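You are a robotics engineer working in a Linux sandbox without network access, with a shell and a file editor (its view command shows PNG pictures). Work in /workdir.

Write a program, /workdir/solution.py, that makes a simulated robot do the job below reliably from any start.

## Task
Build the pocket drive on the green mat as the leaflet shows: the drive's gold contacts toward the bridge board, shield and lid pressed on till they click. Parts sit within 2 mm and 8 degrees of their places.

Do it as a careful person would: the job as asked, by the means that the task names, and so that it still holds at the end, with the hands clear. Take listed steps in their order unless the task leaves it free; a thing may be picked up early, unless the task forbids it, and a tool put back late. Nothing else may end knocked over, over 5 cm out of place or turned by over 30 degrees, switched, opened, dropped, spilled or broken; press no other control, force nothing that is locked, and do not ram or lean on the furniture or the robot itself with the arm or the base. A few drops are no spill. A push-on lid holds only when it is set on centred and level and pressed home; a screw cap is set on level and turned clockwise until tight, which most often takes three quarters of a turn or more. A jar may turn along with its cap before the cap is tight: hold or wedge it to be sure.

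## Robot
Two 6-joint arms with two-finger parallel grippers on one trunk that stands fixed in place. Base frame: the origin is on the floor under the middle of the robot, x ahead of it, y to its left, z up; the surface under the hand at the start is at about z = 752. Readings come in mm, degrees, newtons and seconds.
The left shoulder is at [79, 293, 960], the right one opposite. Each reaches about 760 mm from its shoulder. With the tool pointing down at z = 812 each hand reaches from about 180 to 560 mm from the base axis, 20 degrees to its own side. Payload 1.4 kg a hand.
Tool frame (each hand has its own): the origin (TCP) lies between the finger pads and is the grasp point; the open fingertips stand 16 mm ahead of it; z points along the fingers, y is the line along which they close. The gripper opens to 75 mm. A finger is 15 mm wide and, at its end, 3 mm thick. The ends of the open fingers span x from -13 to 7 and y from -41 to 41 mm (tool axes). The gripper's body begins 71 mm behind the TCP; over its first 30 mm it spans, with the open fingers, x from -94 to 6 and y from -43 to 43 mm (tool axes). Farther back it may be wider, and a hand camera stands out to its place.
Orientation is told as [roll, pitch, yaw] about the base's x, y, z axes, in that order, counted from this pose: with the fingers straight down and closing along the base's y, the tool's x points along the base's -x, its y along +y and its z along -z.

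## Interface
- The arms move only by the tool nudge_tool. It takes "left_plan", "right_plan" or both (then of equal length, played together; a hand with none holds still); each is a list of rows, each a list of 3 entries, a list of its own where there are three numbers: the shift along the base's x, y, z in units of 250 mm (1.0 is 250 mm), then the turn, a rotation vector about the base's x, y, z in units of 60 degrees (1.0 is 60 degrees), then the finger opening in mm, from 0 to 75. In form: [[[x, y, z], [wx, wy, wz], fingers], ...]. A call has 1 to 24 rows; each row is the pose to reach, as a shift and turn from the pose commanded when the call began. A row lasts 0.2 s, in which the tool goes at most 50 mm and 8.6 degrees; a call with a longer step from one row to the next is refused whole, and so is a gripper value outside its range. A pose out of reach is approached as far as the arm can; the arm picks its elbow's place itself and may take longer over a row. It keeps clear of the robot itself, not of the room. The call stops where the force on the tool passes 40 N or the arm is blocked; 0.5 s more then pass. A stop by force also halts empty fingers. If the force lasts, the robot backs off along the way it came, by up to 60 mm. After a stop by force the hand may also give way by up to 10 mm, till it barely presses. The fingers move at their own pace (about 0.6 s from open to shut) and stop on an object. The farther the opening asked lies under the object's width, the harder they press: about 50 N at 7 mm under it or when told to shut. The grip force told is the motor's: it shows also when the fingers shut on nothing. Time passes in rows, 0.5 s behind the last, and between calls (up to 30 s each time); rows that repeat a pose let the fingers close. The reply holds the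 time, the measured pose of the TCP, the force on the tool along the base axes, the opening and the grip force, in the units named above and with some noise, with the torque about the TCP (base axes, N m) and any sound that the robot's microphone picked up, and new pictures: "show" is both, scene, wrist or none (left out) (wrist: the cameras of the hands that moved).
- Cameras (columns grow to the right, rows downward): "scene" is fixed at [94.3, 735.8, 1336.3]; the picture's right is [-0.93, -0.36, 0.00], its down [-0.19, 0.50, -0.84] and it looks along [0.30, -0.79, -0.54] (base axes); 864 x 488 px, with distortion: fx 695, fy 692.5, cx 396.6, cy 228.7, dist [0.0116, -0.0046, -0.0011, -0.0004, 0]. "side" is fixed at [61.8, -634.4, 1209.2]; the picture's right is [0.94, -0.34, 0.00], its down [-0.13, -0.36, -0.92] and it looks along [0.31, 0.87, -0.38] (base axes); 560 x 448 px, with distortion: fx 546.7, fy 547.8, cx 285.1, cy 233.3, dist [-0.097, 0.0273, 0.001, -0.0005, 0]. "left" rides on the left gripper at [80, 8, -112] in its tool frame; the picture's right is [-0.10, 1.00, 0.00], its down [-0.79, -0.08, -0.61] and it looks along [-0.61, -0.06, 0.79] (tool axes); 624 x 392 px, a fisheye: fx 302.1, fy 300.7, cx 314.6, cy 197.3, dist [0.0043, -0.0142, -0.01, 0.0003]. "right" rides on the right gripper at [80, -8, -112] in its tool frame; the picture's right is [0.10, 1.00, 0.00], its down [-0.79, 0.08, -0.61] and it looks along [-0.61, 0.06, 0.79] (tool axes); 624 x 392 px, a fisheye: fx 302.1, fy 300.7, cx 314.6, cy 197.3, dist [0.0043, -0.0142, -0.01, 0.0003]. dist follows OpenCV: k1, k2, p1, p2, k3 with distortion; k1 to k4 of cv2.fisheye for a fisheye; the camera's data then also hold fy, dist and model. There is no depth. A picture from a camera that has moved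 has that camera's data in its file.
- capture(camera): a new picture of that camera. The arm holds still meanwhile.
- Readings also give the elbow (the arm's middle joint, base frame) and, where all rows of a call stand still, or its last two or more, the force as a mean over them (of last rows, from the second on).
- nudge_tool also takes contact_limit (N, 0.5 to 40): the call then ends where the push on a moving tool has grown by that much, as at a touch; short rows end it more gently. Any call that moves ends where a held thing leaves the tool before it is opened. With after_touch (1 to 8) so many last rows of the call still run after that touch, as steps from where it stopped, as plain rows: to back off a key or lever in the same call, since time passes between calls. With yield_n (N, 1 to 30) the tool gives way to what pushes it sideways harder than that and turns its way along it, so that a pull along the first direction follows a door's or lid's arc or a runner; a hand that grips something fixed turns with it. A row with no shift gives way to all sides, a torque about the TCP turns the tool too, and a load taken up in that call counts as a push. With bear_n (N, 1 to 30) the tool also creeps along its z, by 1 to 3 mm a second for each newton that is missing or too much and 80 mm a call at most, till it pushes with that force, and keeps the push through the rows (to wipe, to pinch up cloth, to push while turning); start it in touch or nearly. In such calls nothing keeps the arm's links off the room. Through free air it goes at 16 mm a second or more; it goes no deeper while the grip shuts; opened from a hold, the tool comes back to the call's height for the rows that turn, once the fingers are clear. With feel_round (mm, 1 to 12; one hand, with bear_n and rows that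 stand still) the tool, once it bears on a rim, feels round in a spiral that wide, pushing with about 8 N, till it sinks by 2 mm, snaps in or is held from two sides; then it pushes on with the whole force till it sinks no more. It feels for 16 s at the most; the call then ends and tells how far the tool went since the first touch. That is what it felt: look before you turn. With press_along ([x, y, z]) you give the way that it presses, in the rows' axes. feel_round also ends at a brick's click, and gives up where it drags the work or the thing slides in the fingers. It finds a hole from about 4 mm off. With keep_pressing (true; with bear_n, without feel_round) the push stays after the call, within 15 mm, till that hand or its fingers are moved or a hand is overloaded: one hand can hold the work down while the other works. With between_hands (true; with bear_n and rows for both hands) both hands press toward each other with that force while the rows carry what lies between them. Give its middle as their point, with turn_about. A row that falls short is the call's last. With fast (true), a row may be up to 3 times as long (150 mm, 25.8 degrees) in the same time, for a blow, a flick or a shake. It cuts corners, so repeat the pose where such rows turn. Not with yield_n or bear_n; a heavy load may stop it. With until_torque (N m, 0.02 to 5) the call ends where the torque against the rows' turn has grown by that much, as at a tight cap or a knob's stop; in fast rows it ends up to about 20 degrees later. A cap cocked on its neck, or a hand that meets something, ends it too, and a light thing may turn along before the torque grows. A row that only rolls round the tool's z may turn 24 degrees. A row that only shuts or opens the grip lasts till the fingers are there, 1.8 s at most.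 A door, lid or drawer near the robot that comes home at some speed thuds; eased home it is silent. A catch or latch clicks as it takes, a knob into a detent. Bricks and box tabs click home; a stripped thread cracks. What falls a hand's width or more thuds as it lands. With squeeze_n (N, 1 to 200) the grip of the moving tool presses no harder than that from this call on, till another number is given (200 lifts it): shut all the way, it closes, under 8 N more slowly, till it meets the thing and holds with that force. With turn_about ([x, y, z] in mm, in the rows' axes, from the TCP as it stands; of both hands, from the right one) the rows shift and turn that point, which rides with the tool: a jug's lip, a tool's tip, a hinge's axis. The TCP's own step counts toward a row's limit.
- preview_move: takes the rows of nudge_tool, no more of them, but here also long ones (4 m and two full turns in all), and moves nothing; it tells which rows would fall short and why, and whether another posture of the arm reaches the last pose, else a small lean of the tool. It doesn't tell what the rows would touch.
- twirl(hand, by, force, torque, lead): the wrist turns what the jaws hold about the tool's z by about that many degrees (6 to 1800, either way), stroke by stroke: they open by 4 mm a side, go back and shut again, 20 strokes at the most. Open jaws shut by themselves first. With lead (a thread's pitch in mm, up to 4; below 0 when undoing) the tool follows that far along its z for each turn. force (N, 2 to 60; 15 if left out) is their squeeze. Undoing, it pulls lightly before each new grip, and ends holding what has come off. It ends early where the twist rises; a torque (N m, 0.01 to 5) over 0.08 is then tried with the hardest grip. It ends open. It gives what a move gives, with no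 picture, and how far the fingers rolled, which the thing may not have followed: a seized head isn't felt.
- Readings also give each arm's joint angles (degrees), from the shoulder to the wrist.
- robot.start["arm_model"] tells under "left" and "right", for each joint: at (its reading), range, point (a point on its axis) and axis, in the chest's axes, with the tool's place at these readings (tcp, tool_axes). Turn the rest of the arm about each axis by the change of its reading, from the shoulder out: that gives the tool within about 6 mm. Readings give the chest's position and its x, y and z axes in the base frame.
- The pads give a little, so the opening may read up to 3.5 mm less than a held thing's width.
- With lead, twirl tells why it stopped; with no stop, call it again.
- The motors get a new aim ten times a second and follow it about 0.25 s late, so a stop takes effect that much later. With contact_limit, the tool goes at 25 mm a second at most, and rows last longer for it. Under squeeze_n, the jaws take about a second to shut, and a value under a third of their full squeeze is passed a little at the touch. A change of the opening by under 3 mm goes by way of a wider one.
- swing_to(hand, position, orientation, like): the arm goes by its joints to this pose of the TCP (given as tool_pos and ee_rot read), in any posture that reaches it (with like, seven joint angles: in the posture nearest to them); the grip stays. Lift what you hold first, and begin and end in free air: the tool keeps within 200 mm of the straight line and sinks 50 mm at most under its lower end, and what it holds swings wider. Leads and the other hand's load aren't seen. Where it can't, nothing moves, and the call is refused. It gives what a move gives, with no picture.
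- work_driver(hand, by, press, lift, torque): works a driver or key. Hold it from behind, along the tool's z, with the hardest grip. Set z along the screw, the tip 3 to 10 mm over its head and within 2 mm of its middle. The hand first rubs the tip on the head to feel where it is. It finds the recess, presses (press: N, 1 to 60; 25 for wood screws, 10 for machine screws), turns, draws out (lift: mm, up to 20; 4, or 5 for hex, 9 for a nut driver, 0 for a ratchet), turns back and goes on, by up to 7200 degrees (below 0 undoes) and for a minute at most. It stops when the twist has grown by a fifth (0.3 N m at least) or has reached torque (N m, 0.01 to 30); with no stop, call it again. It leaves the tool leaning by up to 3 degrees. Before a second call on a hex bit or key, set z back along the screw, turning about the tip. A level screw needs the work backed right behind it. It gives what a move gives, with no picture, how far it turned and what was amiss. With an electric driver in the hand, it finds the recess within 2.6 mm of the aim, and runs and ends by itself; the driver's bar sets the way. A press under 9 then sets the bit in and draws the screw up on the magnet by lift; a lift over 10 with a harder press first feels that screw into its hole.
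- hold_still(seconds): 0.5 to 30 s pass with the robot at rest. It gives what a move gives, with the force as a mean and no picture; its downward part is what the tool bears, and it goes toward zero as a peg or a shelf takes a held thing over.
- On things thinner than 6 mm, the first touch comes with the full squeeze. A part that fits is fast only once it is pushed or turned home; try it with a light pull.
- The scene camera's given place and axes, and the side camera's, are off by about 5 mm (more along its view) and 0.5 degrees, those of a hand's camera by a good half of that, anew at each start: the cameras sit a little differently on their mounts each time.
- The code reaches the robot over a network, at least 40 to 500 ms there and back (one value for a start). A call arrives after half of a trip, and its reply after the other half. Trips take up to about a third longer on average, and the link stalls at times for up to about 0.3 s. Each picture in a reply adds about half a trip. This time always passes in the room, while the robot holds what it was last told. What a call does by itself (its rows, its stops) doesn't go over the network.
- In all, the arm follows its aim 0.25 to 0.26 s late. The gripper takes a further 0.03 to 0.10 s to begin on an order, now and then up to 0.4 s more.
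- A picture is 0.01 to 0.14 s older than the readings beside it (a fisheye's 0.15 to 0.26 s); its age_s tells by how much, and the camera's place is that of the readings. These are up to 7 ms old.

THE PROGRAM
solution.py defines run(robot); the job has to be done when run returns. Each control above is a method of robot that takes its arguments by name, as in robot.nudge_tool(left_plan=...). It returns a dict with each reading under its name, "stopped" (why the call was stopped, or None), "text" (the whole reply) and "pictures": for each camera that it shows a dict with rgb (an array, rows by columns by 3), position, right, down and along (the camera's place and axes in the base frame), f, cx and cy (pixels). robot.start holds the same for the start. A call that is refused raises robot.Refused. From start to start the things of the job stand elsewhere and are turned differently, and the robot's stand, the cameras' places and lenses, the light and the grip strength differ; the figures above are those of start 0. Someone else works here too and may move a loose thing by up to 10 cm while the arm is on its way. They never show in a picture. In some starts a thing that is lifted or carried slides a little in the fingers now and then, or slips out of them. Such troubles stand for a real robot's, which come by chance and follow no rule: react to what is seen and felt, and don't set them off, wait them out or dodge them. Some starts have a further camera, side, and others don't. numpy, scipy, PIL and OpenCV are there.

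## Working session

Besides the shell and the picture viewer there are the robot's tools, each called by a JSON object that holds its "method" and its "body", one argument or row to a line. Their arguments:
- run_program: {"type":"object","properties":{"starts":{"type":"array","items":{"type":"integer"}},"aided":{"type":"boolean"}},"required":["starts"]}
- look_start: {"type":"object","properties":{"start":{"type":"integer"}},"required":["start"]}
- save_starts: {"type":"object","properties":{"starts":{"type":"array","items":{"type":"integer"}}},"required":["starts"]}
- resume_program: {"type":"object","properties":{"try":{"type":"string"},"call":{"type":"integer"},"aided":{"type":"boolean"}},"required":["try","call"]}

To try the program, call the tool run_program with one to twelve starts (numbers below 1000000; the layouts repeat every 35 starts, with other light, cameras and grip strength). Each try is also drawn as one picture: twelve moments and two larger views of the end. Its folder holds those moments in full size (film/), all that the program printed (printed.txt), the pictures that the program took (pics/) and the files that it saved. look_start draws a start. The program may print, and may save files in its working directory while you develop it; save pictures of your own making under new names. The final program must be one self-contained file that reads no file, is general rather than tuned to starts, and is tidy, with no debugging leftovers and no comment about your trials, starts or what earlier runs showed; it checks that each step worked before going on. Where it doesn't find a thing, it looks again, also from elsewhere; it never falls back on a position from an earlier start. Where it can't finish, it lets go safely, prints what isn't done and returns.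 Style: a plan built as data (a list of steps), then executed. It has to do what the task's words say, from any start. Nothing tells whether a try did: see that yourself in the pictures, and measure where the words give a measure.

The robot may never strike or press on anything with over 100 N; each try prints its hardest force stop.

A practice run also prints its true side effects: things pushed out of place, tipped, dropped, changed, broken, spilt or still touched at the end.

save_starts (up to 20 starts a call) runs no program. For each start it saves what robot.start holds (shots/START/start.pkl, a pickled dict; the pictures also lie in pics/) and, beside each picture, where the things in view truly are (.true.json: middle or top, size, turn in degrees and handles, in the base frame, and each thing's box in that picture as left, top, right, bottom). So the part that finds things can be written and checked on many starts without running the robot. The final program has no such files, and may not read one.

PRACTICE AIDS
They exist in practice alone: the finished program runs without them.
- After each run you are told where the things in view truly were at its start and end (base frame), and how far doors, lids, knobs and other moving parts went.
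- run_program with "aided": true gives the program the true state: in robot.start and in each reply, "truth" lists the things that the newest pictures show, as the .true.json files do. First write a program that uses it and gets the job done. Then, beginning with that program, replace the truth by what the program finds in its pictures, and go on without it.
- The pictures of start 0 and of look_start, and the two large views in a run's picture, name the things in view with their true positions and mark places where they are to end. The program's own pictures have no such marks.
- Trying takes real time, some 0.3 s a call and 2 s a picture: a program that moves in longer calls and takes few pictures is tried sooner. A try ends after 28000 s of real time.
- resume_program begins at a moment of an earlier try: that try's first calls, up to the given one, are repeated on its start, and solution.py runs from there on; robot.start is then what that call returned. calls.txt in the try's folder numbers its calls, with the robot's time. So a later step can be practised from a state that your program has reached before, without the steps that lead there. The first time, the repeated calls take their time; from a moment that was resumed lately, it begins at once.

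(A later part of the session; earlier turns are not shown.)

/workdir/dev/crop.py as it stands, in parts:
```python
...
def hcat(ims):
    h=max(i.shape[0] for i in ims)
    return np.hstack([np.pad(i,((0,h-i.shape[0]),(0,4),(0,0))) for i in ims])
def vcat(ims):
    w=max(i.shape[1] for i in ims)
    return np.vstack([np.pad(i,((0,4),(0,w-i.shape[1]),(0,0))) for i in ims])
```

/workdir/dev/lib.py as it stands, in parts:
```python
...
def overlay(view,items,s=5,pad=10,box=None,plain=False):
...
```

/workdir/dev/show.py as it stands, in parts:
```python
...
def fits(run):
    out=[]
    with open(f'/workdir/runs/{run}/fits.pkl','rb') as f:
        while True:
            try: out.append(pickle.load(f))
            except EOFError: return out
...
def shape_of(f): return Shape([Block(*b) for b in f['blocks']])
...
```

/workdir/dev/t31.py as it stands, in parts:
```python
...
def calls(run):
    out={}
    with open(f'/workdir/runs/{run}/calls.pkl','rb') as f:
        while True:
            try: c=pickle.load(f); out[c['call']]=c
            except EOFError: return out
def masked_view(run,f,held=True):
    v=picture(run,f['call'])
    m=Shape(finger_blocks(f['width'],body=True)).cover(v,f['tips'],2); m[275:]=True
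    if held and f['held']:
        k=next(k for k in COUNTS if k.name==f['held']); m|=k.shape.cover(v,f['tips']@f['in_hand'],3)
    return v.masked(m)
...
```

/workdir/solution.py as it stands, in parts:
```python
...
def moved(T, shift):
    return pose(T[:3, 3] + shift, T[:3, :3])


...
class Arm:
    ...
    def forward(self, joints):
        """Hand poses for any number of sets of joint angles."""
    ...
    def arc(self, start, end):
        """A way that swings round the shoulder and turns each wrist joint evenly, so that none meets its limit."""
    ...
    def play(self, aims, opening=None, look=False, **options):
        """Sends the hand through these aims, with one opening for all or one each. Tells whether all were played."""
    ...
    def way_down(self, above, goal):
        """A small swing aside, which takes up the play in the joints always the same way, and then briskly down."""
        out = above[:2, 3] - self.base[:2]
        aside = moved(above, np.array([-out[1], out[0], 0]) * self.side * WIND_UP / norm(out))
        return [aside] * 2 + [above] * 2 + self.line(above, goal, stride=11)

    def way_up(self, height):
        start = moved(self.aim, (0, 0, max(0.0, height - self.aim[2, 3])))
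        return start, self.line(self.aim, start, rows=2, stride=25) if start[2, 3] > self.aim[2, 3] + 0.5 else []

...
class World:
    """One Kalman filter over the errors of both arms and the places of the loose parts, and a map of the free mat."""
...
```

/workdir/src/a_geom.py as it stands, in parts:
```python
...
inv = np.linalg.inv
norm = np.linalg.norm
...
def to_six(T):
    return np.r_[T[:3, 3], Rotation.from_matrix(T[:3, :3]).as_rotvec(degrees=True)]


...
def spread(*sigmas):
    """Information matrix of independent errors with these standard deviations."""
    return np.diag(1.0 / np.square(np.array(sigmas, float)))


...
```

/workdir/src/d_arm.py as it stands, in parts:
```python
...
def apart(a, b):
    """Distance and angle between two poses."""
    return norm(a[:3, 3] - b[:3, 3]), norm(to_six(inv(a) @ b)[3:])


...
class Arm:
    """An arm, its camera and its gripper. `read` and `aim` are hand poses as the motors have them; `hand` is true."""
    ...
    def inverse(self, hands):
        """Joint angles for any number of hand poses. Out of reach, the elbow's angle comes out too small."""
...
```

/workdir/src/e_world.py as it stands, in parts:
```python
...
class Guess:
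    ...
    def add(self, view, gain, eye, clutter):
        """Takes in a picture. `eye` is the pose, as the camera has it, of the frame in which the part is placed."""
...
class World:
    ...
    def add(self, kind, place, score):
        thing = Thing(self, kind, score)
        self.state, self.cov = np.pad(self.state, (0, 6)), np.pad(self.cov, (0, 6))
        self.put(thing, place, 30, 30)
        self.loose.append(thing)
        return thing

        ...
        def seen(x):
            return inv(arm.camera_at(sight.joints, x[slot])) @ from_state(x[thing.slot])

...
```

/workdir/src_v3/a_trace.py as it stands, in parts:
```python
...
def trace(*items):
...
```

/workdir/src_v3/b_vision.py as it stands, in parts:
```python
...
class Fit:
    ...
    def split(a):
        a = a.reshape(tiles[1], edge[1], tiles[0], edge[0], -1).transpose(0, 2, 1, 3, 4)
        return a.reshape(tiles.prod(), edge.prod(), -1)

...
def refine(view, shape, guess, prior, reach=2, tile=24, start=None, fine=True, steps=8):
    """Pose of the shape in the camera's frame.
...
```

View /workdir/view/s1.png

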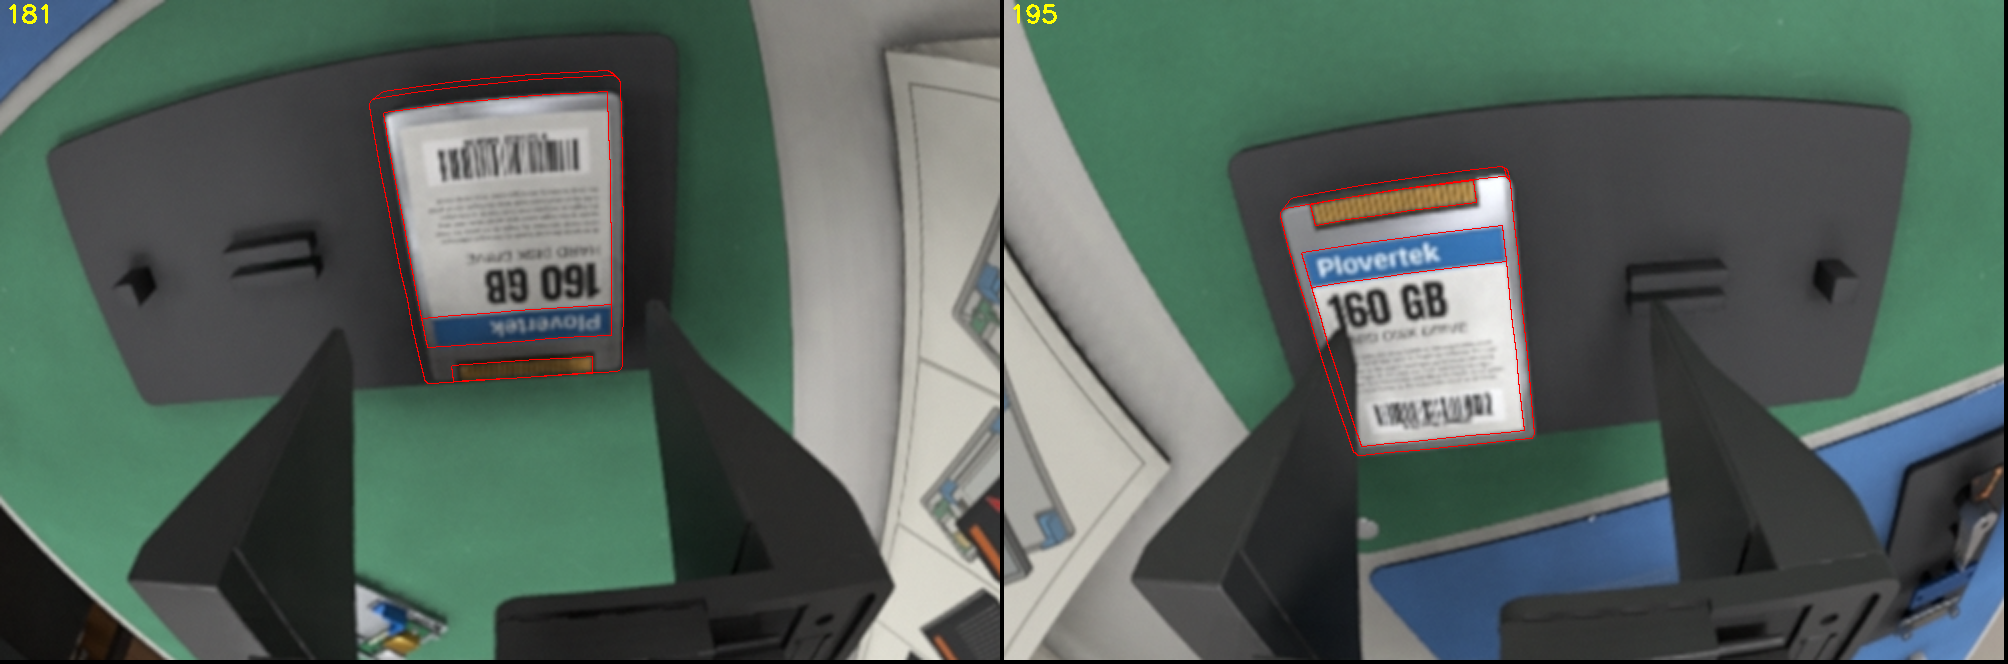

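```bash
cd /workdir/dev && cat > t67.py <<'EOF'
from t31 import *
run='022_start25'
C=calls(run); ims=[]
for f in fits(run):
    if f['tag']=='measure drive' and f['call'] in (181,195,214,17,11,225,233,248):
        v=masked_view(run,f); sh=shape_of(f)
        prior=spread(3,3,3,1,1,1.5)
        print(f['call'],'orig',to_six(inv(f['guess'])@f['T']).round(1),round(f['misfit'],3))
        for reach in (1,2,4,8,16):
            g=refine(v,sh,f['guess'],prior,reach=reach)
            print('   reach',reach,to_six(inv(f['guess'])@g.T).round(1),round(g.misfit,3),int(g.explained/1000),round(g.seen,2), {k.split()[0]:c.round().astype(int).tolist() for k,(c,n) in g.colours.items() if k.endswith('top') or k=='ground'})
        if f['call'] in (181,195): ims.append(overlay(v,[(sh,f['T'])],4,box=(170,20,420,240))); ims.append(overlay(v,[(sh,f['guess'])],4,box=(170,20,420,240)))
cv2.imwrite('/workdir/view/s1.png',vcat([hcat(ims[:2]),hcat(ims[2:])]))
EOF
python t67.py
```

```text
11 orig [10.7  5.5 10.8  6.3  0.8  1.5] 0.251
   reach 1 [-0.7  4.6  4.5  1.5 -0.6  2.3] 0.731 7545 0.99 {'ground': [106, 115, 118], 'blue': [201, 200, 199], 'gold': [110, 175, 243], 'paper': [137, 135, 134], 'steel': [104, 114, 122]}
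   reach 2 [-0.8  3.9  9.1  2.7 -0.7  1.8] 0.596 14623 0.98 {'ground': [89, 94, 93], 'blue': [201, 200, 197], 'gold': [110, 169, 232], 'paper': [153, 150, 147], 'steel': [130, 144, 155]}
   reach 4 [-0.2  5.4  8.4  3.3  0.6  1.3] 0.505 26578 0.98 {'ground': [79, 84, 82], 'blue': [208, 207, 205], 'gold': [108, 166, 228], 'paper': [157, 154, 150], 'steel': [134, 149, 162]}
   reach 8 [-0.3  5.3  8.5  3.2  0.6  1.3] 0.502 26687 0.98 {'ground': [79, 84, 82], 'blue': [208, 207, 204], 'gold': [108, 167, 229], 'paper': [158, 154, 150], 'steel': [134, 148, 162]}
   reach 16 [-0.3  5.3  8.5  3.2  0.6  1.3] 0.504 26657 0.98 {'ground': [79, 84, 82], 'blue': [208, 207, 204], 'gold': [108, 166, 228], 'paper': [158, 154, 150], 'steel': [135, 149, 162]}
17 orig [ 0.3 -1.  -2.9 -0.1  0.1 -0.2] 0.236
   reach 1 [ 0.3 -0.9 -3.   0.   0.  -0.3] 0.233 24080 0.96 {'ground': [51, 68, 59], 'blue': [81, 129, 182], 'gold': [171, 130, 70], 'paper': [191, 190, 188], 'steel': [130, 134, 134]}
   reach 2 [ 0.3 -0.9 -3.  -0.  -0.  -0.2] 0.235 24057 0.96 {'ground': [52, 68, 59], 'blue': [82, 129, 182], 'gold': [171, 130, 70], 'paper': [191, 190, 188], 'steel': [131, 135, 135]}
   reach 4 [ 0.3 -0.9 -3.  -0.  -0.  -0.3] 0.236 23997 0.96 {'ground': [52, 68, 59], 'blue': [82, 130, 182], 'gold': [171, 130, 70], 'paper': [191, 190, 188], 'steel': [131, 134, 135]}
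   reach 8 [ 0.3 -1.  -3.  -0.   0.  -0.2] 0.236 23987 0.96 {'ground': [52, 68, 59], 'blue': [82, 129, 182], 'gold': [170, 129, 69], 'paper': [191, 190, 188], 'steel': [131, 135, 135]}
   reach 16 [ 0.3 -0.9 -3.  -0.   0.  -0.2] 0.236 24038 0.96 {'ground': [52, 67, 59], 'blue': [82, 129, 182], 'gold': [170, 129, 69], 'paper': [191, 190, 188], 'steel': [131, 135, 135]}
181 orig [-4.2  4.   8.7  0.3  0.5  0.2] 0.23
   reach 1 [0.6 2.6 1.2 0.9 0.2 0.7] 0.336 30187 1.0 {'ground': [53, 56, 54], 'blue': [30, 55, 83], 'gold': [65, 47, 19], 'paper': [164, 165, 164], 'steel': [105, 105, 106]}
   reach 2 [ 0.8  4.9  0.8 -0.1 -0.1 -0.1] 0.185 38114 1.0 {'ground': [37, 40, 38], 'blue': [25, 51, 81], 'gold': [67, 49, 20], 'paper': [171, 171, 169], 'steel': [115, 115, 116]}
   reach 4 [ 0.8  4.9  0.8 -0.2 -0.2 -0.1] 0.183 38398 1.0 {'ground': [36, 40, 38], 'blue': [26, 52, 81], 'gold': [67, 48, 19], 'paper': [172, 171, 169], 'steel': [115, 115, 117]}
   reach 8 [-4.2  4.   8.6  0.1  0.4  0.1] 0.229 29880 1.0 {'ground': [41, 46, 44], 'blue': [44, 67, 92], 'gold': [72, 56, 28], 'paper': [162, 163, 163], 'steel': [58, 57, 57]}
   reach 16 [-4.2  4.   8.6  0.   0.4  0.1] 0.23 30149 1.0 {'ground': [41, 46, 44], 'blue': [44, 66, 92], 'gold': [72, 56, 28], 'paper': [163, 164, 164], 'steel': [58, 58, 58]}
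195 orig [-1.  16.8 11.6  2.5 -0.3 -0. ] 0.326
   reach 1 [ 1.7  1.6  0.9  0.2 -0.1  2.9] 0.924 3431 1.0 {'ground': [95, 97, 99], 'blue': [94, 114, 139], 'gold': [57, 58, 57], 'paper': [116, 128, 141], 'steel': [107, 102, 95]}
   reach 2 [ 1.6  3.6  1.   0.2 -0.1  1.9] 0.909 3618 1.0 {'ground': [96, 98, 100], 'blue': [95, 116, 141], 'gold': [56, 57, 57], 'paper': [110, 122, 136], 'steel': [108, 103, 96]}
   reach 4 [ 0.4 14.1  2.2 -0.9  3.3 -0.5] 0.749 12542 0.93 {'ground': [104, 107, 110], 'blue': [105, 132, 163], 'gold': [57, 57, 54], 'paper': [140, 156, 175], 'steel': [120, 112, 101]}
   reach 8 [-1.  16.7 11.6  2.3 -0.4 -0. ] 0.326 37211 0.9 {'ground': [49, 55, 53], 'blue': [68, 116, 170], 'gold': [148, 115, 63], 'paper': [213, 213, 211], 'steel': [138, 138, 141]}
   reach 16 [-0.9 16.7 11.6  2.3 -0.4  0. ] 0.326 37148 0.9 {'ground': [49, 55, 53], 'blue': [68, 116, 171], 'gold': [148, 115, 63], 'paper': [213, 213, 211], 'steel': [138, 139, 142]}
214 orig [-2.  20.6  9.3  2.7  3.8 -0.4] 0.403
   reach 1 [ 0.7  5.3 -1.4 -0.   0.5 -1.6] 0.724 7582 1.0 {'ground': [59, 61, 63], 'blue': [78, 77, 75], 'gold': [26, 44, 63], 'paper': [98, 98, 98], 'steel': [66, 67, 69]}
   reach 2 [-0.9  6.2  5.  -0.5  1.1 -3.2] 0.669 8023 1.0 {'ground': [59, 59, 60], 'blue': [83, 82, 81], 'gold': [25, 40, 57], 'paper': [99, 99, 99], 'steel': [59, 62, 64]}
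   reach 4 [-2.7 20.8 10.9  2.2  5.1 -0.4] 0.372 21455 0.92 {'ground': [65, 64, 63], 'blue': [104, 104, 103], 'gold': [28, 49, 72], 'paper': [149, 149, 150], 'steel': [60, 63, 66]}
   reach 8 [-3.7 21.1 13.4  2.2  6.8 -0.6] 0.413 18089 0.92 {'ground': [61, 61, 60], 'blue': [103, 103, 103], 'gold': [28, 49, 73], 'paper': [148, 148, 149], 'steel': [60, 63, 66]}
   reach 16 [-3.7 21.1 13.4  2.2  6.8 -0.6] 0.415 18041 0.92 {'ground': [61, 61, 60], 'blue': [103, 103, 103], 'gold': [28, 49, 73], 'paper': [148, 148, 148], 'steel': [60, 63, 66]}
225 orig [-2.2 10.9 14.3  6.6 10.7 -0.8] 0.377
   reach 1 [ 5.6  7.  -9.   1.5  0.7 -2.3] 0.644 11378 1.0 {'ground': [65, 68, 71], 'blue': [90, 88, 85], 'gold': [39, 61, 85], 'paper': [117, 117, 117], 'steel': [67, 68, 67]}
   reach 2 [ 2.7 10.1 -3.   2.9  4.  -1.1] 0.482 19847 1.0 {'ground': [66, 68, 71], 'blue': [87, 85, 82], 'gold': [37, 61, 86], 'paper': [158, 158, 160], 'steel': [68, 69, 69]}
   reach 4 [-3.1 10.7 12.9  6.   6.  -0.6] 0.415 19137 0.96 {'ground': [59, 58, 58], 'blue': [90, 90, 89], 'gold': [37, 58, 81], 'paper': [148, 148, 148], 'steel': [60, 65, 69]}
   reach 8 [-3.2 10.7 13.   6.2  6.  -0.6] 0.415 19238 0.96 {'ground': [58, 57, 57], 'blue': [91, 91, 89], 'gold': [37, 58, 82], 'paper': [149, 149, 149], 'steel': [61, 65, 69]}
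   reach 16 [-3.2 10.7 13.   6.1  6.  -0.6] 0.413 19277 0.96 {'ground': [58, 57, 58], 'blue': [91, 91, 89], 'gold': [37, 58, 82], 'paper': [148, 148, 148], 'steel': [60, 65, 69]}
233 orig [ 1.1  2.1 -7.2 -1.2 -2.3 -0.1] 0.241
   reach 1 [-1.   1.4 -4.8  1.5  2.2  1.2] 0.46 27685 1.0 {'ground': [47, 55, 50], 'blue': [143, 172, 206], 'gold': [136, 110, 71], 'paper': [161, 165, 157], 'steel': [106, 119, 124]}
   reach 2 [ 1.   2.1 -7.3 -1.1 -2.2 -0.1] 0.242 40328 1.0 {'ground': [49, 55, 53], 'blue': [71, 118, 171], 'gold': [148, 115, 63], 'paper': [217, 217, 216], 'steel': [137, 138, 141]}
   reach 4 [ 1.   2.1 -7.3 -1.1 -2.3 -0.1] 0.242 40328 1.0 {'ground': [49, 55, 53], 'blue': [72, 119, 171], 'gold': [148, 115, 63], 'paper': [217, 218, 216], 'steel': [137, 138, 141]}
   reach 8 [ 1.1  2.1 -7.2 -1.1 -2.3 -0.1] 0.242 40325 1.0 {'ground': [49, 55, 53], 'blue': [72, 119, 171], 'gold': [148, 115, 63], 'paper': [217, 218, 216], 'steel': [137, 138, 141]}
   reach 16 [ 1.   2.1 -7.3 -1.1 -2.2 -0.1] 0.242 40310 1.0 {'ground': [49, 55, 53], 'blue': [72, 119, 171], 'gold': [148, 115, 63], 'paper': [217, 218, 216], 'steel': [137, 138, 141]}
248 orig [ 1.3 23.8  4.9  2.4  5.4 -0.1] 0.321
   reach 1 [-0.3  5.5  1.5 -0.1  0.4 -0.6] 0.745 9427 1.0 {'ground': [67, 68, 70], 'blue': [86, 85, 83], 'gold': [29, 47, 68], 'paper': [106, 106, 106], 'steel': [72, 74, 75]}
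   reach 2 [-1.5  7.   5.7 -0.3  1.  -2.2] 0.694 9482 1.0 {'ground': [68, 67, 67], 'blue': [92, 92, 90], 'gold': [30, 45, 63], 'paper': [111, 110, 110], 'steel': [66, 69, 72]}
   reach 4 [-3.3 21.7 11.3  3.2  5.  -0.2] 0.409 23741 0.92 {'ground': [72, 71, 70], 'blue': [116, 116, 115], 'gold': [32, 55, 80], 'paper': [166, 166, 167], 'steel': [67, 71, 74]}
   reach 8 [-3.9 21.8 12.6  2.5  6.  -0.3] 0.379 25137 0.92 {'ground': [71, 70, 69], 'blue': [115, 116, 115], 'gold': [32, 55, 80], 'paper': [165, 166, 166], 'steel': [67, 70, 74]}
   reach 16 [-4.  21.8 12.7  2.6  6.  -0.3] 0.379 25227 0.92 {'ground': [71, 70, 69], 'blue': [115, 116, 114], 'gold': [32, 55, 80], 'paper': [166, 166, 167], 'steel': [67, 70, 74]}
```

View /workdir/view/s1.png

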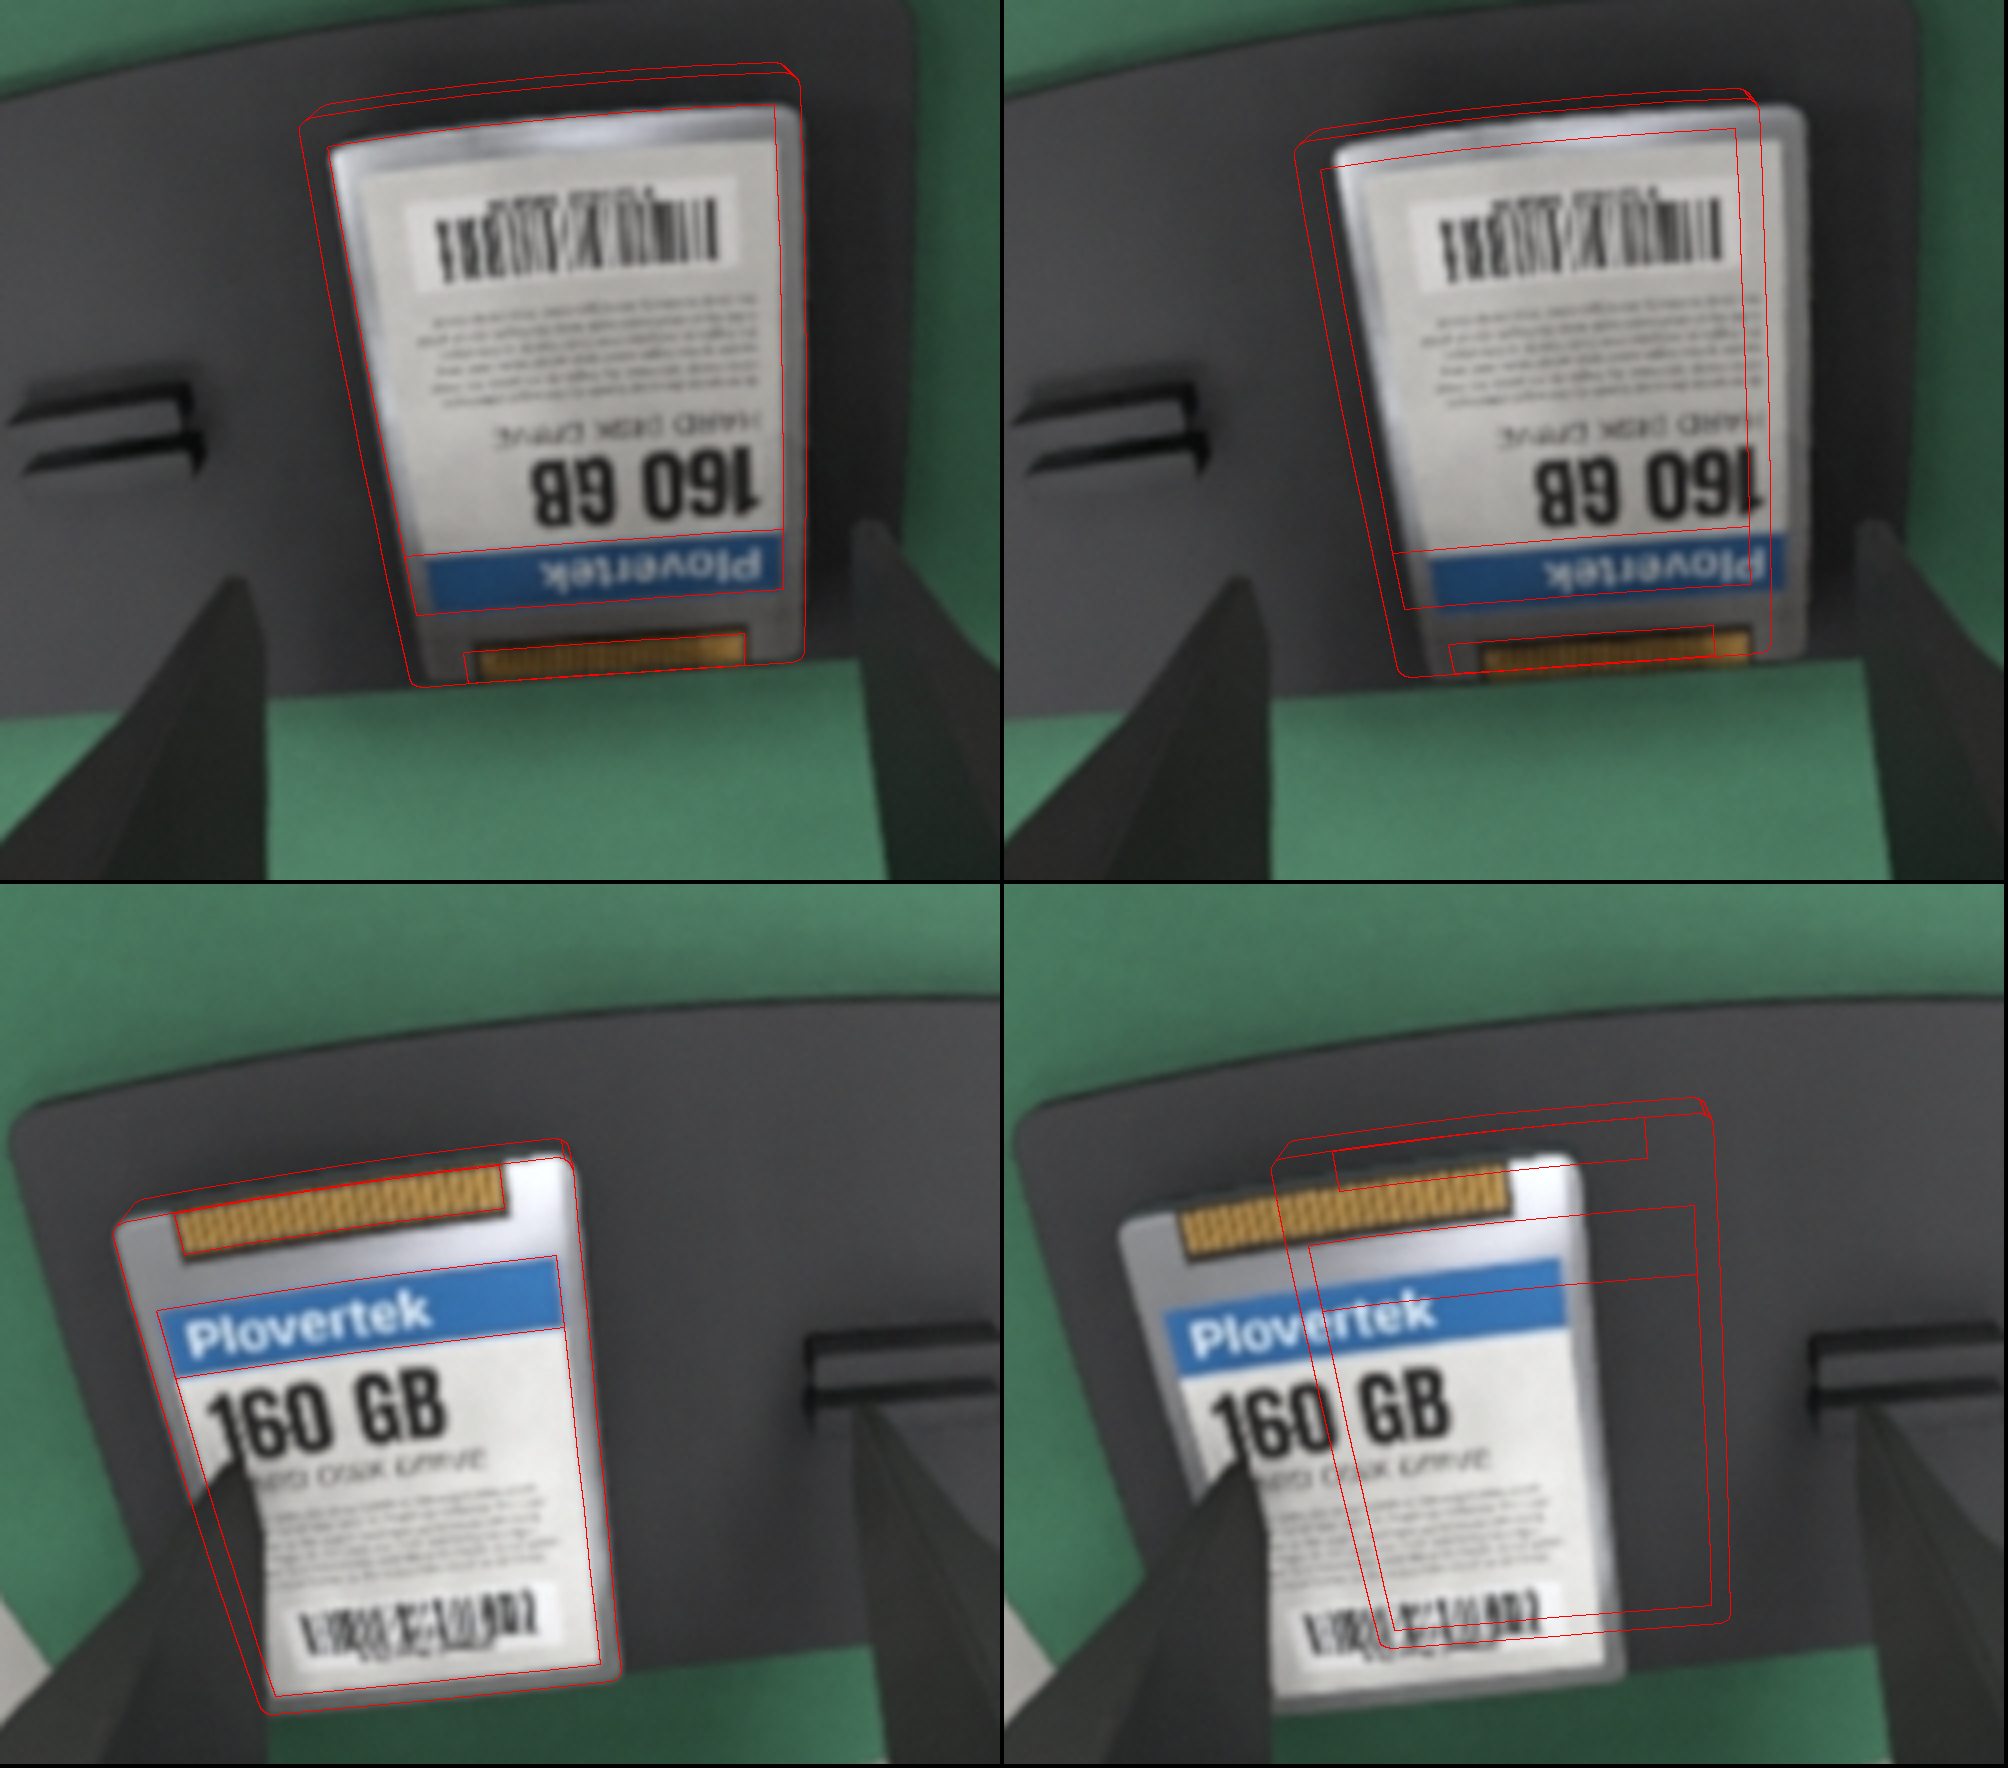

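```bash
cd /workdir/dev && cat > t68.py <<'EOF'
from t31 import *
import sys
run=sys.argv[1]; C=calls(run)
class R: pass
for n in eval(sys.argv[2]):
    c=C[n]; side=c['arm']
    a=Arm.__new__(Arm); a.side=1 if side=='left' else -1; a.base=np.array([60,300*a.side,960.])
    print(n,side[0],c['reply']['clock'],'q',np.delete(c['reply'][side+'_joint angles'],2),'aim q',a.inverse(c['aim']).round(1),'F',c['reply'][side+'_force'],c['reply'][side+'_torque'],(c['reply']['stopped'] or '')[:40])
EOF
python t68.py 022_start25 "[*range(181,190),*range(194,208),214,215,225,233]"; grep -n -E "^ ?(19[5-9]|20[0-3])\b" ../runs/022_start25/calls.txt | cut -c1-260 | head -20; cat ../runs/022_start25/pics/*_left.json 2>/dev/null | grep -o '"age_s": [0-9.]*' | sort | uniq -c
```

```text
181 l 569.7 q [ 19.2  68.6  36.6  70.1  90.2 -81.6] aim q [ 19.4  68.4  36.8  69.8  90.9 -81.4] F [4.6, -1.3, 0.5] [0.01, -0.03, -0.02] 
182 l 571.7 q [ 19.3  68.7  35.8  70.3  90.5 -81.6] aim q [ 19.4  68.4  36.8  69.8  90.9 -81.4] F [-3.5, 1.1, -0.5] [-0.05, -0.01, 0.0] 
183 l 574.0 q [ 18.8  69.   38.3  67.   90.9 -82.1] aim q [ 19.   68.9  38.7  66.5  91.7 -81.7] F [-3.5, 0.7, 0.7] [0.0, 0.03, -0.01] 
184 l 577.5 q [ 18.9  69.   38.1  66.6  91.3 -82.1] aim q [ 19.   68.9  38.7  66.5  91.7 -81.7] F [-5.0, 1.2, 0.9] [0.0, -0.02, 0.02] 
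185 l 579.7 q [ 18.9  69.1  37.4  67.4  91.3 -82.1] aim q [ 19.   68.8  38.3  67.   91.7 -81.7] F [0.3, -0.5, -0.1] [0.03, 0.01, 0.0] 
186 l 580.8 q [ 18.9  68.8  33.5  71.4  91.3 -82.1] aim q [ 19.   68.6  34.4  71.2  91.7 -81.7] F [-3.6, 1.2, 0.6] [-0.02, -0.03, -0.04] 
187 l 583.0 q [ 20.1  62.4  39.1  73.2  91.4 -83.1] aim q [ 20.3  61.4  40.5  72.2  91.9 -82.6] F [5.3, -2.3, 0.1] [0.0, 0.03, -0.01] 
188 l 592.3 q [13.7 56.4 51.8 54.4 91.2  0.1] aim q [13.7 56.5 51.3 54.7 91.2  0.5] F [3.2, -1.8, -0.4] [0.03, 0.05, -0.03] 
189 l 597.8 q [  4.6  59.6  44.7  71.2  90.7 110.9] aim q [  4.6  59.   45.7  70.4  90.2 111.3] F [2.4, 0.1, -0.4] [0.03, 0.04, -0.04] 
194 l 623.3 q [ 27.7  43.5  81.8  50.2  90.7 104.1] aim q [ 27.8  43.3  82.7  49.3  90.3 104.5] F [0.2, 0.1, 0.5] [0.02, 0.0, -0.02] 
195 l 629.7 q [ 7.7 69.4 34.9 71.9 90.3 86.7] aim q [ 7.7 69.5 34.5 71.5 90.2 86.8] F [-3.2, 1.2, -0.8] [0.01, 0.03, 0.01] 
196 l 631.5 q [ 7.8 69.7 34.3 71.8 90.5 86.7] aim q [ 7.7 69.5 34.5 71.5 90.2 86.8] F [5.1, -0.4, -0.4] [0.06, 0.05, 0.04] 
197 l 633.3 q [ 7.4 74.5 25.8 70.3 89.8 86.5] aim q [ 7.6 74.8 25.9 72.1 89.6 86.5] F [-26.2, 4.7, 10.6] [0.06, -0.37, -0.03] stopped in row 6 (left hand): the force 
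198 l 634.2 q [ 7.3 75.7 27.8 71.5 89.4 86.5] aim q [ 7.4 74.6 25.5 70.5 89.8 86.6] F [2.5, -0.3, -1.0] [-0.02, 0.02, 0.03] stopped in row 1 (left hand): the force 
199 l 635.4 q [ 7.3 75.6 27.7 71.7 89.3 86.5] aim q [ 7.3 78.4 13.8 82.8 89.4 86.5] F [-5.7, 0.9, -3.1] [-0.02, 0.02, 0.0] stopped in row 2 (left hand): the force 
200 l 636.7 q [ 7.2 75.5 28.1 71.9 89.  86.5] aim q [ 16.7  59.8  42.6  71.   90.2 -59.3] F [2.0, 0.6, -1.7] [-0.01, 0.04, -0.01] stopped in row 2 (left hand): the force 
201 l 638.0 q [ 7.2 74.7 28.  71.  88.9 86.5] aim q [ 7.2 78.5 13.8 83.2 89.  86.5] F [-5.5, 1.0, -2.5] [-0.01, -0.03, 0.01] stopped in row 2 (left hand): the force 
202 l 639.3 q [ 7.2 73.9 28.8 70.1 88.7 86.5] aim q [ 16.7  59.7  42.7  70.6  90.1 -59.3] F [3.7, -0.9, -0.7] [-0.01, -0.03, 0.01] stopped in row 3 (left hand): the force 
203 l 641.0 q [ 7.2 74.8 28.3 71.7 88.6 86.6] aim q [ 7.2 78.4 13.8 80.7 88.8 86.5] F [-1.3, -0.1, -1.7] [-0.02, 0.03, -0.05] stopped in row 2 (left hand): the force 
204 l 646.8 q [ 16.3  64.2  33.1  76.8  89.1 -59.5] aim q [ 16.7  59.7  42.7  70.8  90.1 -59.3] F [4.7, -0.6, -1.3] [-0.02, 0.01, 0.0] 
205 l 649.7 q [ 19.8  60.7  40.   74.1  90.3 -98.6] aim q [ 19.8  56.9  48.4  67.5  90.5 -98.5] F [4.5, -1.2, -0.5] [-0.01, 0.01, -0.04] 
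206 l 657.7 q [13.7 55.4 56.1 50.3 88.9 -0.3] aim q [14.1 55.  58.1 48.3 90.4  0.5] F [1.1, -0.6, -0.1] [-0.02, 0.02, 0.0] 
207 l 663.5 q [ -0.1  51.1  66.7  51.6  79.7 106.7] aim q [ -0.3  52.7  65.5  52.8  78.8 106.7] F [1.8, 0.5, 0.9] [0.03, 0.03, -0.05] 
214 l 697.5 q [ 19.4  71.   30.5  74.2  92.5 -80.7] aim q [ 19.5  67.3  40.1  67.2  91.2 -80.4] F [-4.2, 1.4, 1.5] [0.03, -0.05, 0.01] 
215 l 699.1 q [ 19.4  71.9  29.2  74.2  91.1 -80.7] aim q [ 19.5  67.3  40.1  67.2  91.2 -80.4] F [-4.5, 1.3, -0.2] [0.0, -0.04, 0.0] 
225 l 753.5 q [ 18.2  68.7  40.   67.7  92.2 -83.8] aim q [ 18.3  68.9  40.   67.8  92.7 -83.4] F [5.7, -2.0, 0.9] [-0.04, 0.03, -0.01] 
233 l 779.4 q [ 8.  69.3 33.4 72.4 91.7 86.1] aim q [ 7.8 66.3 40.  67.8 91.4 86. ] F [5.7, -0.7, -1.1] [-0.05, 0.03, -0.03] 
195:195 629.7 s nudge_tool
196:196 631.5 s nudge_tool
197:197 633.3 s nudge_tool
198:198 634.2 s nudge_tool
199:199 635.4 s nudge_tool
200:200 636.7 s nudge_tool
201:201 638.0 s nudge_tool
202:202 639.3 s nudge_tool
203:203 641.0 s nudge_tool
      3 "age_s": 0.171
      1 "age_s": 0.172
      5 "age_s": 0.173
      4 "age_s": 0.174
      9 "age_s": 0.175
      1 "age_s": 0.176
      5 "age_s": 0.177
      4 "age_s": 0.178
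      4 "age_s": 0.179
      5 "age_s": 0.18
      5 "age_s": 0.181
      4 "age_s": 0.182
      1 "age_s": 0.183
      7 "age_s": 0.184
      3 "age_s": 0.185
      3 "age_s": 0.186
      6 "age_s": 0.187
      6 "age_s": 0.188
      5 "age_s": 0.189
      3 "age_s": 0.19
     10 "age_s": 0.191
      5 "age_s": 0.192
      4 "age_s": 0.193
      3 "age_s": 0.194
      4 "age_s": 0.195
      5 "age_s": 0.196
      2 "age_s": 0.197
      2 "age_s": 0.198
      2 "age_s": 0.199
      2 "age_s": 0.2
      3 "age_s": 0.201
      4 "age_s": 0.202
      5 "age_s": 0.203
      2 "age_s": 0.204
```

```bash
cd /workdir/dev && cat > t69.py <<'EOF'
from t31 import *
import re
rows=[]
for d in sorted(glob.glob('/workdir/runs/02[012]_*')):
    run=os.path.basename(d); C=calls(run); seen=set(); stop=min([n for n,c in C.items() if c['reply']['stopped']]+[99999])
    for l in open(d+'/trace.txt'):
        m=re.match(r'(\d+) update (case|drive|lid) \[([^\]]*)\] (\S+)',l)
        if m and int(m[1]) not in seen and 30<int(m[1])<stop:
            n=int(m[1]); seen.add(n); c=C[n]; q=c['reply'][c['arm']+'_joint angles']
            rows.append((q[3],norm(np.array(m[3].split(),float)[:3]),float(m[4]),run,n))
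for lo,hi in ((0,33),(33,36),(36,39),(39,42),(42,45),(45,50),(50,55),(55,65),(65,80),(80,180)):
    r=[x for x in rows if lo<=x[0]<hi]
    if r: print(lo,hi,len(r),'off',np.percentile([x[1] for x in r],[50,90,100]).round(1),'chi',np.percentile([x[2] for x in r],[50,90,100]).round(0),[(x[3][2:],x[4],round(x[1],1)) for x in r if x[2]>25][:6])
rows=[]
for d in sorted(glob.glob('/workdir/runs/02[012]_*')):
    run=os.path.basename(d); C=calls(run); stop=min([n for n,c in C.items() if c['reply']['stopped']]+[99999])
    for n in C:
        if n+1 in C and n<stop-1 and C[n]['arm']==C[n+1]['arm'] and np.allclose(C[n]['aim'],C[n+1]['aim']) and C[n+1]['reply'][C[n]['arm']+'_gripper_width']>10 and C[n+1]['reply'][C[n]['arm']+'_grip_force']<5 and C[n]['reply'][C[n]['arm']+'_grip_force']<5:
            rows.append((C[n]['reply'][C[n]['arm']+'_joint angles'][3],apart(C[n]['read'],C[n+1]['read'])[0],run,n))
for lo,hi in ((0,33),(33,36),(36,39),(39,42),(42,45),(45,50),(50,55),(55,65),(65,80),(80,180)):
    r=[x for x in rows if lo<=x[0]<hi]
    if r: print(lo,hi,len(r),'creep',np.sort([x[1] for x in r]).round(1)[-8:])
EOF
python t69.py
```

```text
0 33 8 off [1.1 3.6 5.6] chi [ 3. 17. 30.] [('2_start12', 63, np.float64(5.6))]
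33 36 2 off [0.8 0.9 0.9] chi [1. 1. 1.] []
36 39 38 off [0.8 1.6 2.5] chi [ 1.  5. 14.] []
39 42 66 off [0.7 1.4 2.4] chi [ 1.  3. 10.] []
42 45 41 off [0.7 2.4 5.5] chi [ 2.  6. 15.] []
45 50 59 off [1.  2.  3.4] chi [ 4. 11. 15.] []
50 55 69 off [0.9 1.6 3. ] chi [ 2.  6. 12.] []
55 65 122 off [0.9 1.8 5.2] chi [ 2.  9. 26.] [('2_start16', 56, np.float64(4.7))]
65 80 191 off [0.8 1.5 4.9] chi [ 2.  7. 21.] []
80 180 425 off [ 0.9  1.7 10.9] chi [  3.  11. 111.] [('2_start16', 52, np.float64(6.3)), ('2_start16', 158, np.float64(5.9)), ('2_start16', 161, np.float64(5.4)), ('2_start16', 170, np.float64(4.5)), ('2_start16', 185, np.float64(9.3)), ('2_start16', 188, np.float64(8.2))]
0 33 3 creep [1.  1.8 4.2]
33 36 4 creep [0.2 2.5 2.7 3. ]
36 39 7 creep [0.1 0.2 0.6 1.  1.3 1.4 3.8]
39 42 18 creep [0.5 0.5 0.7 0.8 1.3 1.9 3.4 4.6]
42 45 15 creep [0.2 0.8 1.2 1.3 1.5 1.7 1.8 2.1]
45 50 15 creep [1.3 1.6 1.8 2.  2.5 3.1 3.2 4.3]
50 55 7 creep [0.6 0.7 1.9 2.2 2.4 3.5 4.1]
55 65 18 creep [1.8 1.9 2.  2.  2.1 2.8 3.7 4.5]
65 80 13 creep [1.1 1.2 1.2 1.3 1.3 1.4 1.9 2.2]
80 180 66 creep [1.6 1.7 1.7 1.8 1.8 1.9 2.  2.3]
```

```bash
cd /workdir && cat src/[a-f]_*.py > solution.py && cat >> solution.py <<'EOF'


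def run(robot):
    world = World(robot)
    arm = world.arms[0]
    for elbow in (50, 42, 38, 35, 32, 29, 36):
        for swing, roll in ((30, 35), (8, 87)):
            lifts = np.arange(40, 85, 0.1)
            q = np.array([(swing, lift, elbow, 176 - lift - elbow, 90, roll) for lift in lifts])
            hands = arm.forward(q)
            hand = hands[np.abs(hands[:, 2, 3] - 805).argmin()]
            start, rise = arm.way_up(815)
            down = arm.way_down(moved(hand, (0, 0, 8)), hand)
            arm.play(rise + arm.arc(start, down[0]) + down[1:])
            out = [arm.joints[2]]
            spots = [arm.read[:3, 3]]
            for _ in range(5):
                arm.play([arm.aim])
                out.append(arm.joints[2])
                spots.append(arm.read[:3, 3])
            print(elbow, swing, np.round(out, 1), np.ptp(spots, axis=0).round(1), (arm.reply["stopped"] or "")[:20])
EOF
```

```text
(no output)
```

{"method": "run_program", "body": {
  "starts": [25],
  "aided": true
}}

```text
start 25: the program ran to its end; ended at 112 s after 84 calls; force stops 4, the hardest at 40 N; side effects: none; picture: runs/023_start25/film.png
truly, at the start (base frame, mm): lower case half middle [493.0, -20.0, 758.0], turned -67.0 degrees; blue corner bumper middle [395.0, -100.0, 758.0], turned -15.0 degrees; blue corner bumper middle [378.0, 240.0, 758.0], turned 116.0 degrees; blue corner bumper middle [343.0, 31.0, 758.0], turned -26.0 degrees; blue corner bumper middle [379.0, 121.0, 758.0], turned 74.0 degrees; green bridge board middle [513.0, 204.0, 770.0], turned -103.0 degrees; small bare drive middle [581.0, 189.0, 770.0], turned -103.0 degrees; brass chip shield middle [464.0, 216.0, 769.0], turned -103.0 degrees; ribbed case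 lid middle [535.0, -136.0, 758.0], turned -174.0 degrees; donor board middle [365.0, -285.0, 770.0], turned -90.0 degrees; board rest middle [365.0, -285.0, 759.0], turned -90.0 degrees; head stack middle [375.0, 373.0, 773.0], turned -90.0 degrees; burnt board middle [550.0, -280.0, 756.0], turned -90.0 degrees; parts board middle [532.0, 200.0, 761.0], turned -103.0 degrees; brass thumb screw middle [340.0, -430.0, 773.0], turned -90.0 degrees; parts board middle [375.0, 420.0, 764.0], turned -90.0 degrees
truly, at the end (base frame, mm): lower case half middle [493.0, -20.0, 758.0], turned -67.0 degrees; blue corner bumper middle [395.0, -100.0, 758.0], turned -15.0 degrees; blue corner bumper middle [378.0, 240.0, 758.0], turned 116.0 degrees; blue corner bumper middle [343.0, 31.0, 758.0], turned -26.0 degrees; blue corner bumper middle [379.0, 121.0, 758.0], turned 74.0 degrees; green bridge board middle [513.0, 204.0, 770.0], turned -103.0 degrees; small bare drive middle [581.0, 189.0, 770.0], turned -103.0 degrees; brass chip shield middle [464.0, 216.0, 769.0], turned -103.0 degrees; ribbed case lid middle [535.0, -136.0, 758.0], turned -174.0 degrees; parts board middle [532.0, 200.0, 761.0], turned -103.0 degrees; donor board middle [365.0, -285.0, 770.0], turned -90.0 degrees; board rest middle [365.0, -285.0, 759.0], turned -90.0 degrees; leaflet middle [807.0, 13.0, 883.0], turned -87.0 degrees; burnt board middle [550.0, -280.0, 756.0], turned -90.0 degrees; head stack middle [375.0, 373.0, 773.0], turned -90.0 degrees; brass thumb screw middle [340.0, -430.0, 773.0], turned -90.0 degrees
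50 30 [49. 49. 49. 49. 49. 49.] [0.1 0.  0.1] 
50 8 [49.5 49.6 49.6 49.6 49.6 49.6] [0.1 0.1 0.2] 
42 30 [41.4 41.4 41.5 41.5 41.2 41.3] [0.3 0.1 0.2] 
42 8 [42.8 43.  43.  43.  43.  43. ] [0.1 0.1 0.2] 
38 30 [37.5 37.7 37.5 37.5 37.5 37.7] [0.4 0.1 0.2] 
38 8 [37.9 37.9 38.  38.  38.  38. ] [0.1 0.  0.1] 
35 30 [35.6 35.7 35.7 35.7 35.7 35.7] [0.2 0.2 0.7] 
35 8 [34.3 34.4 34.4 34.4 34.4 34.4] [0.1 0.1 0.2] 
32 30 [30.6 31.3 31.3 31.3 31.2 31.2] [1.1 0.6 0.5] 
32 8 [31.3 31.7 31.6 31.8 31.8 31.7] [1.4 0.2 1.6] 
29 30 [26.  26.  26.  26.  26.2 26.2] [1.7 0.8 1.1] 
29 8 [27.6 28.  27.9 28.  28.  28. ] [0.4 0.3 2.6] 
36 30 [27.  26.4 26.4 26.2 26.2 26.2] [2.3 1.3 0.3] 
36 8 [27.1 26.8 26.8 26.8 26.9 26.9] [0.3 0.3 1.4]
```

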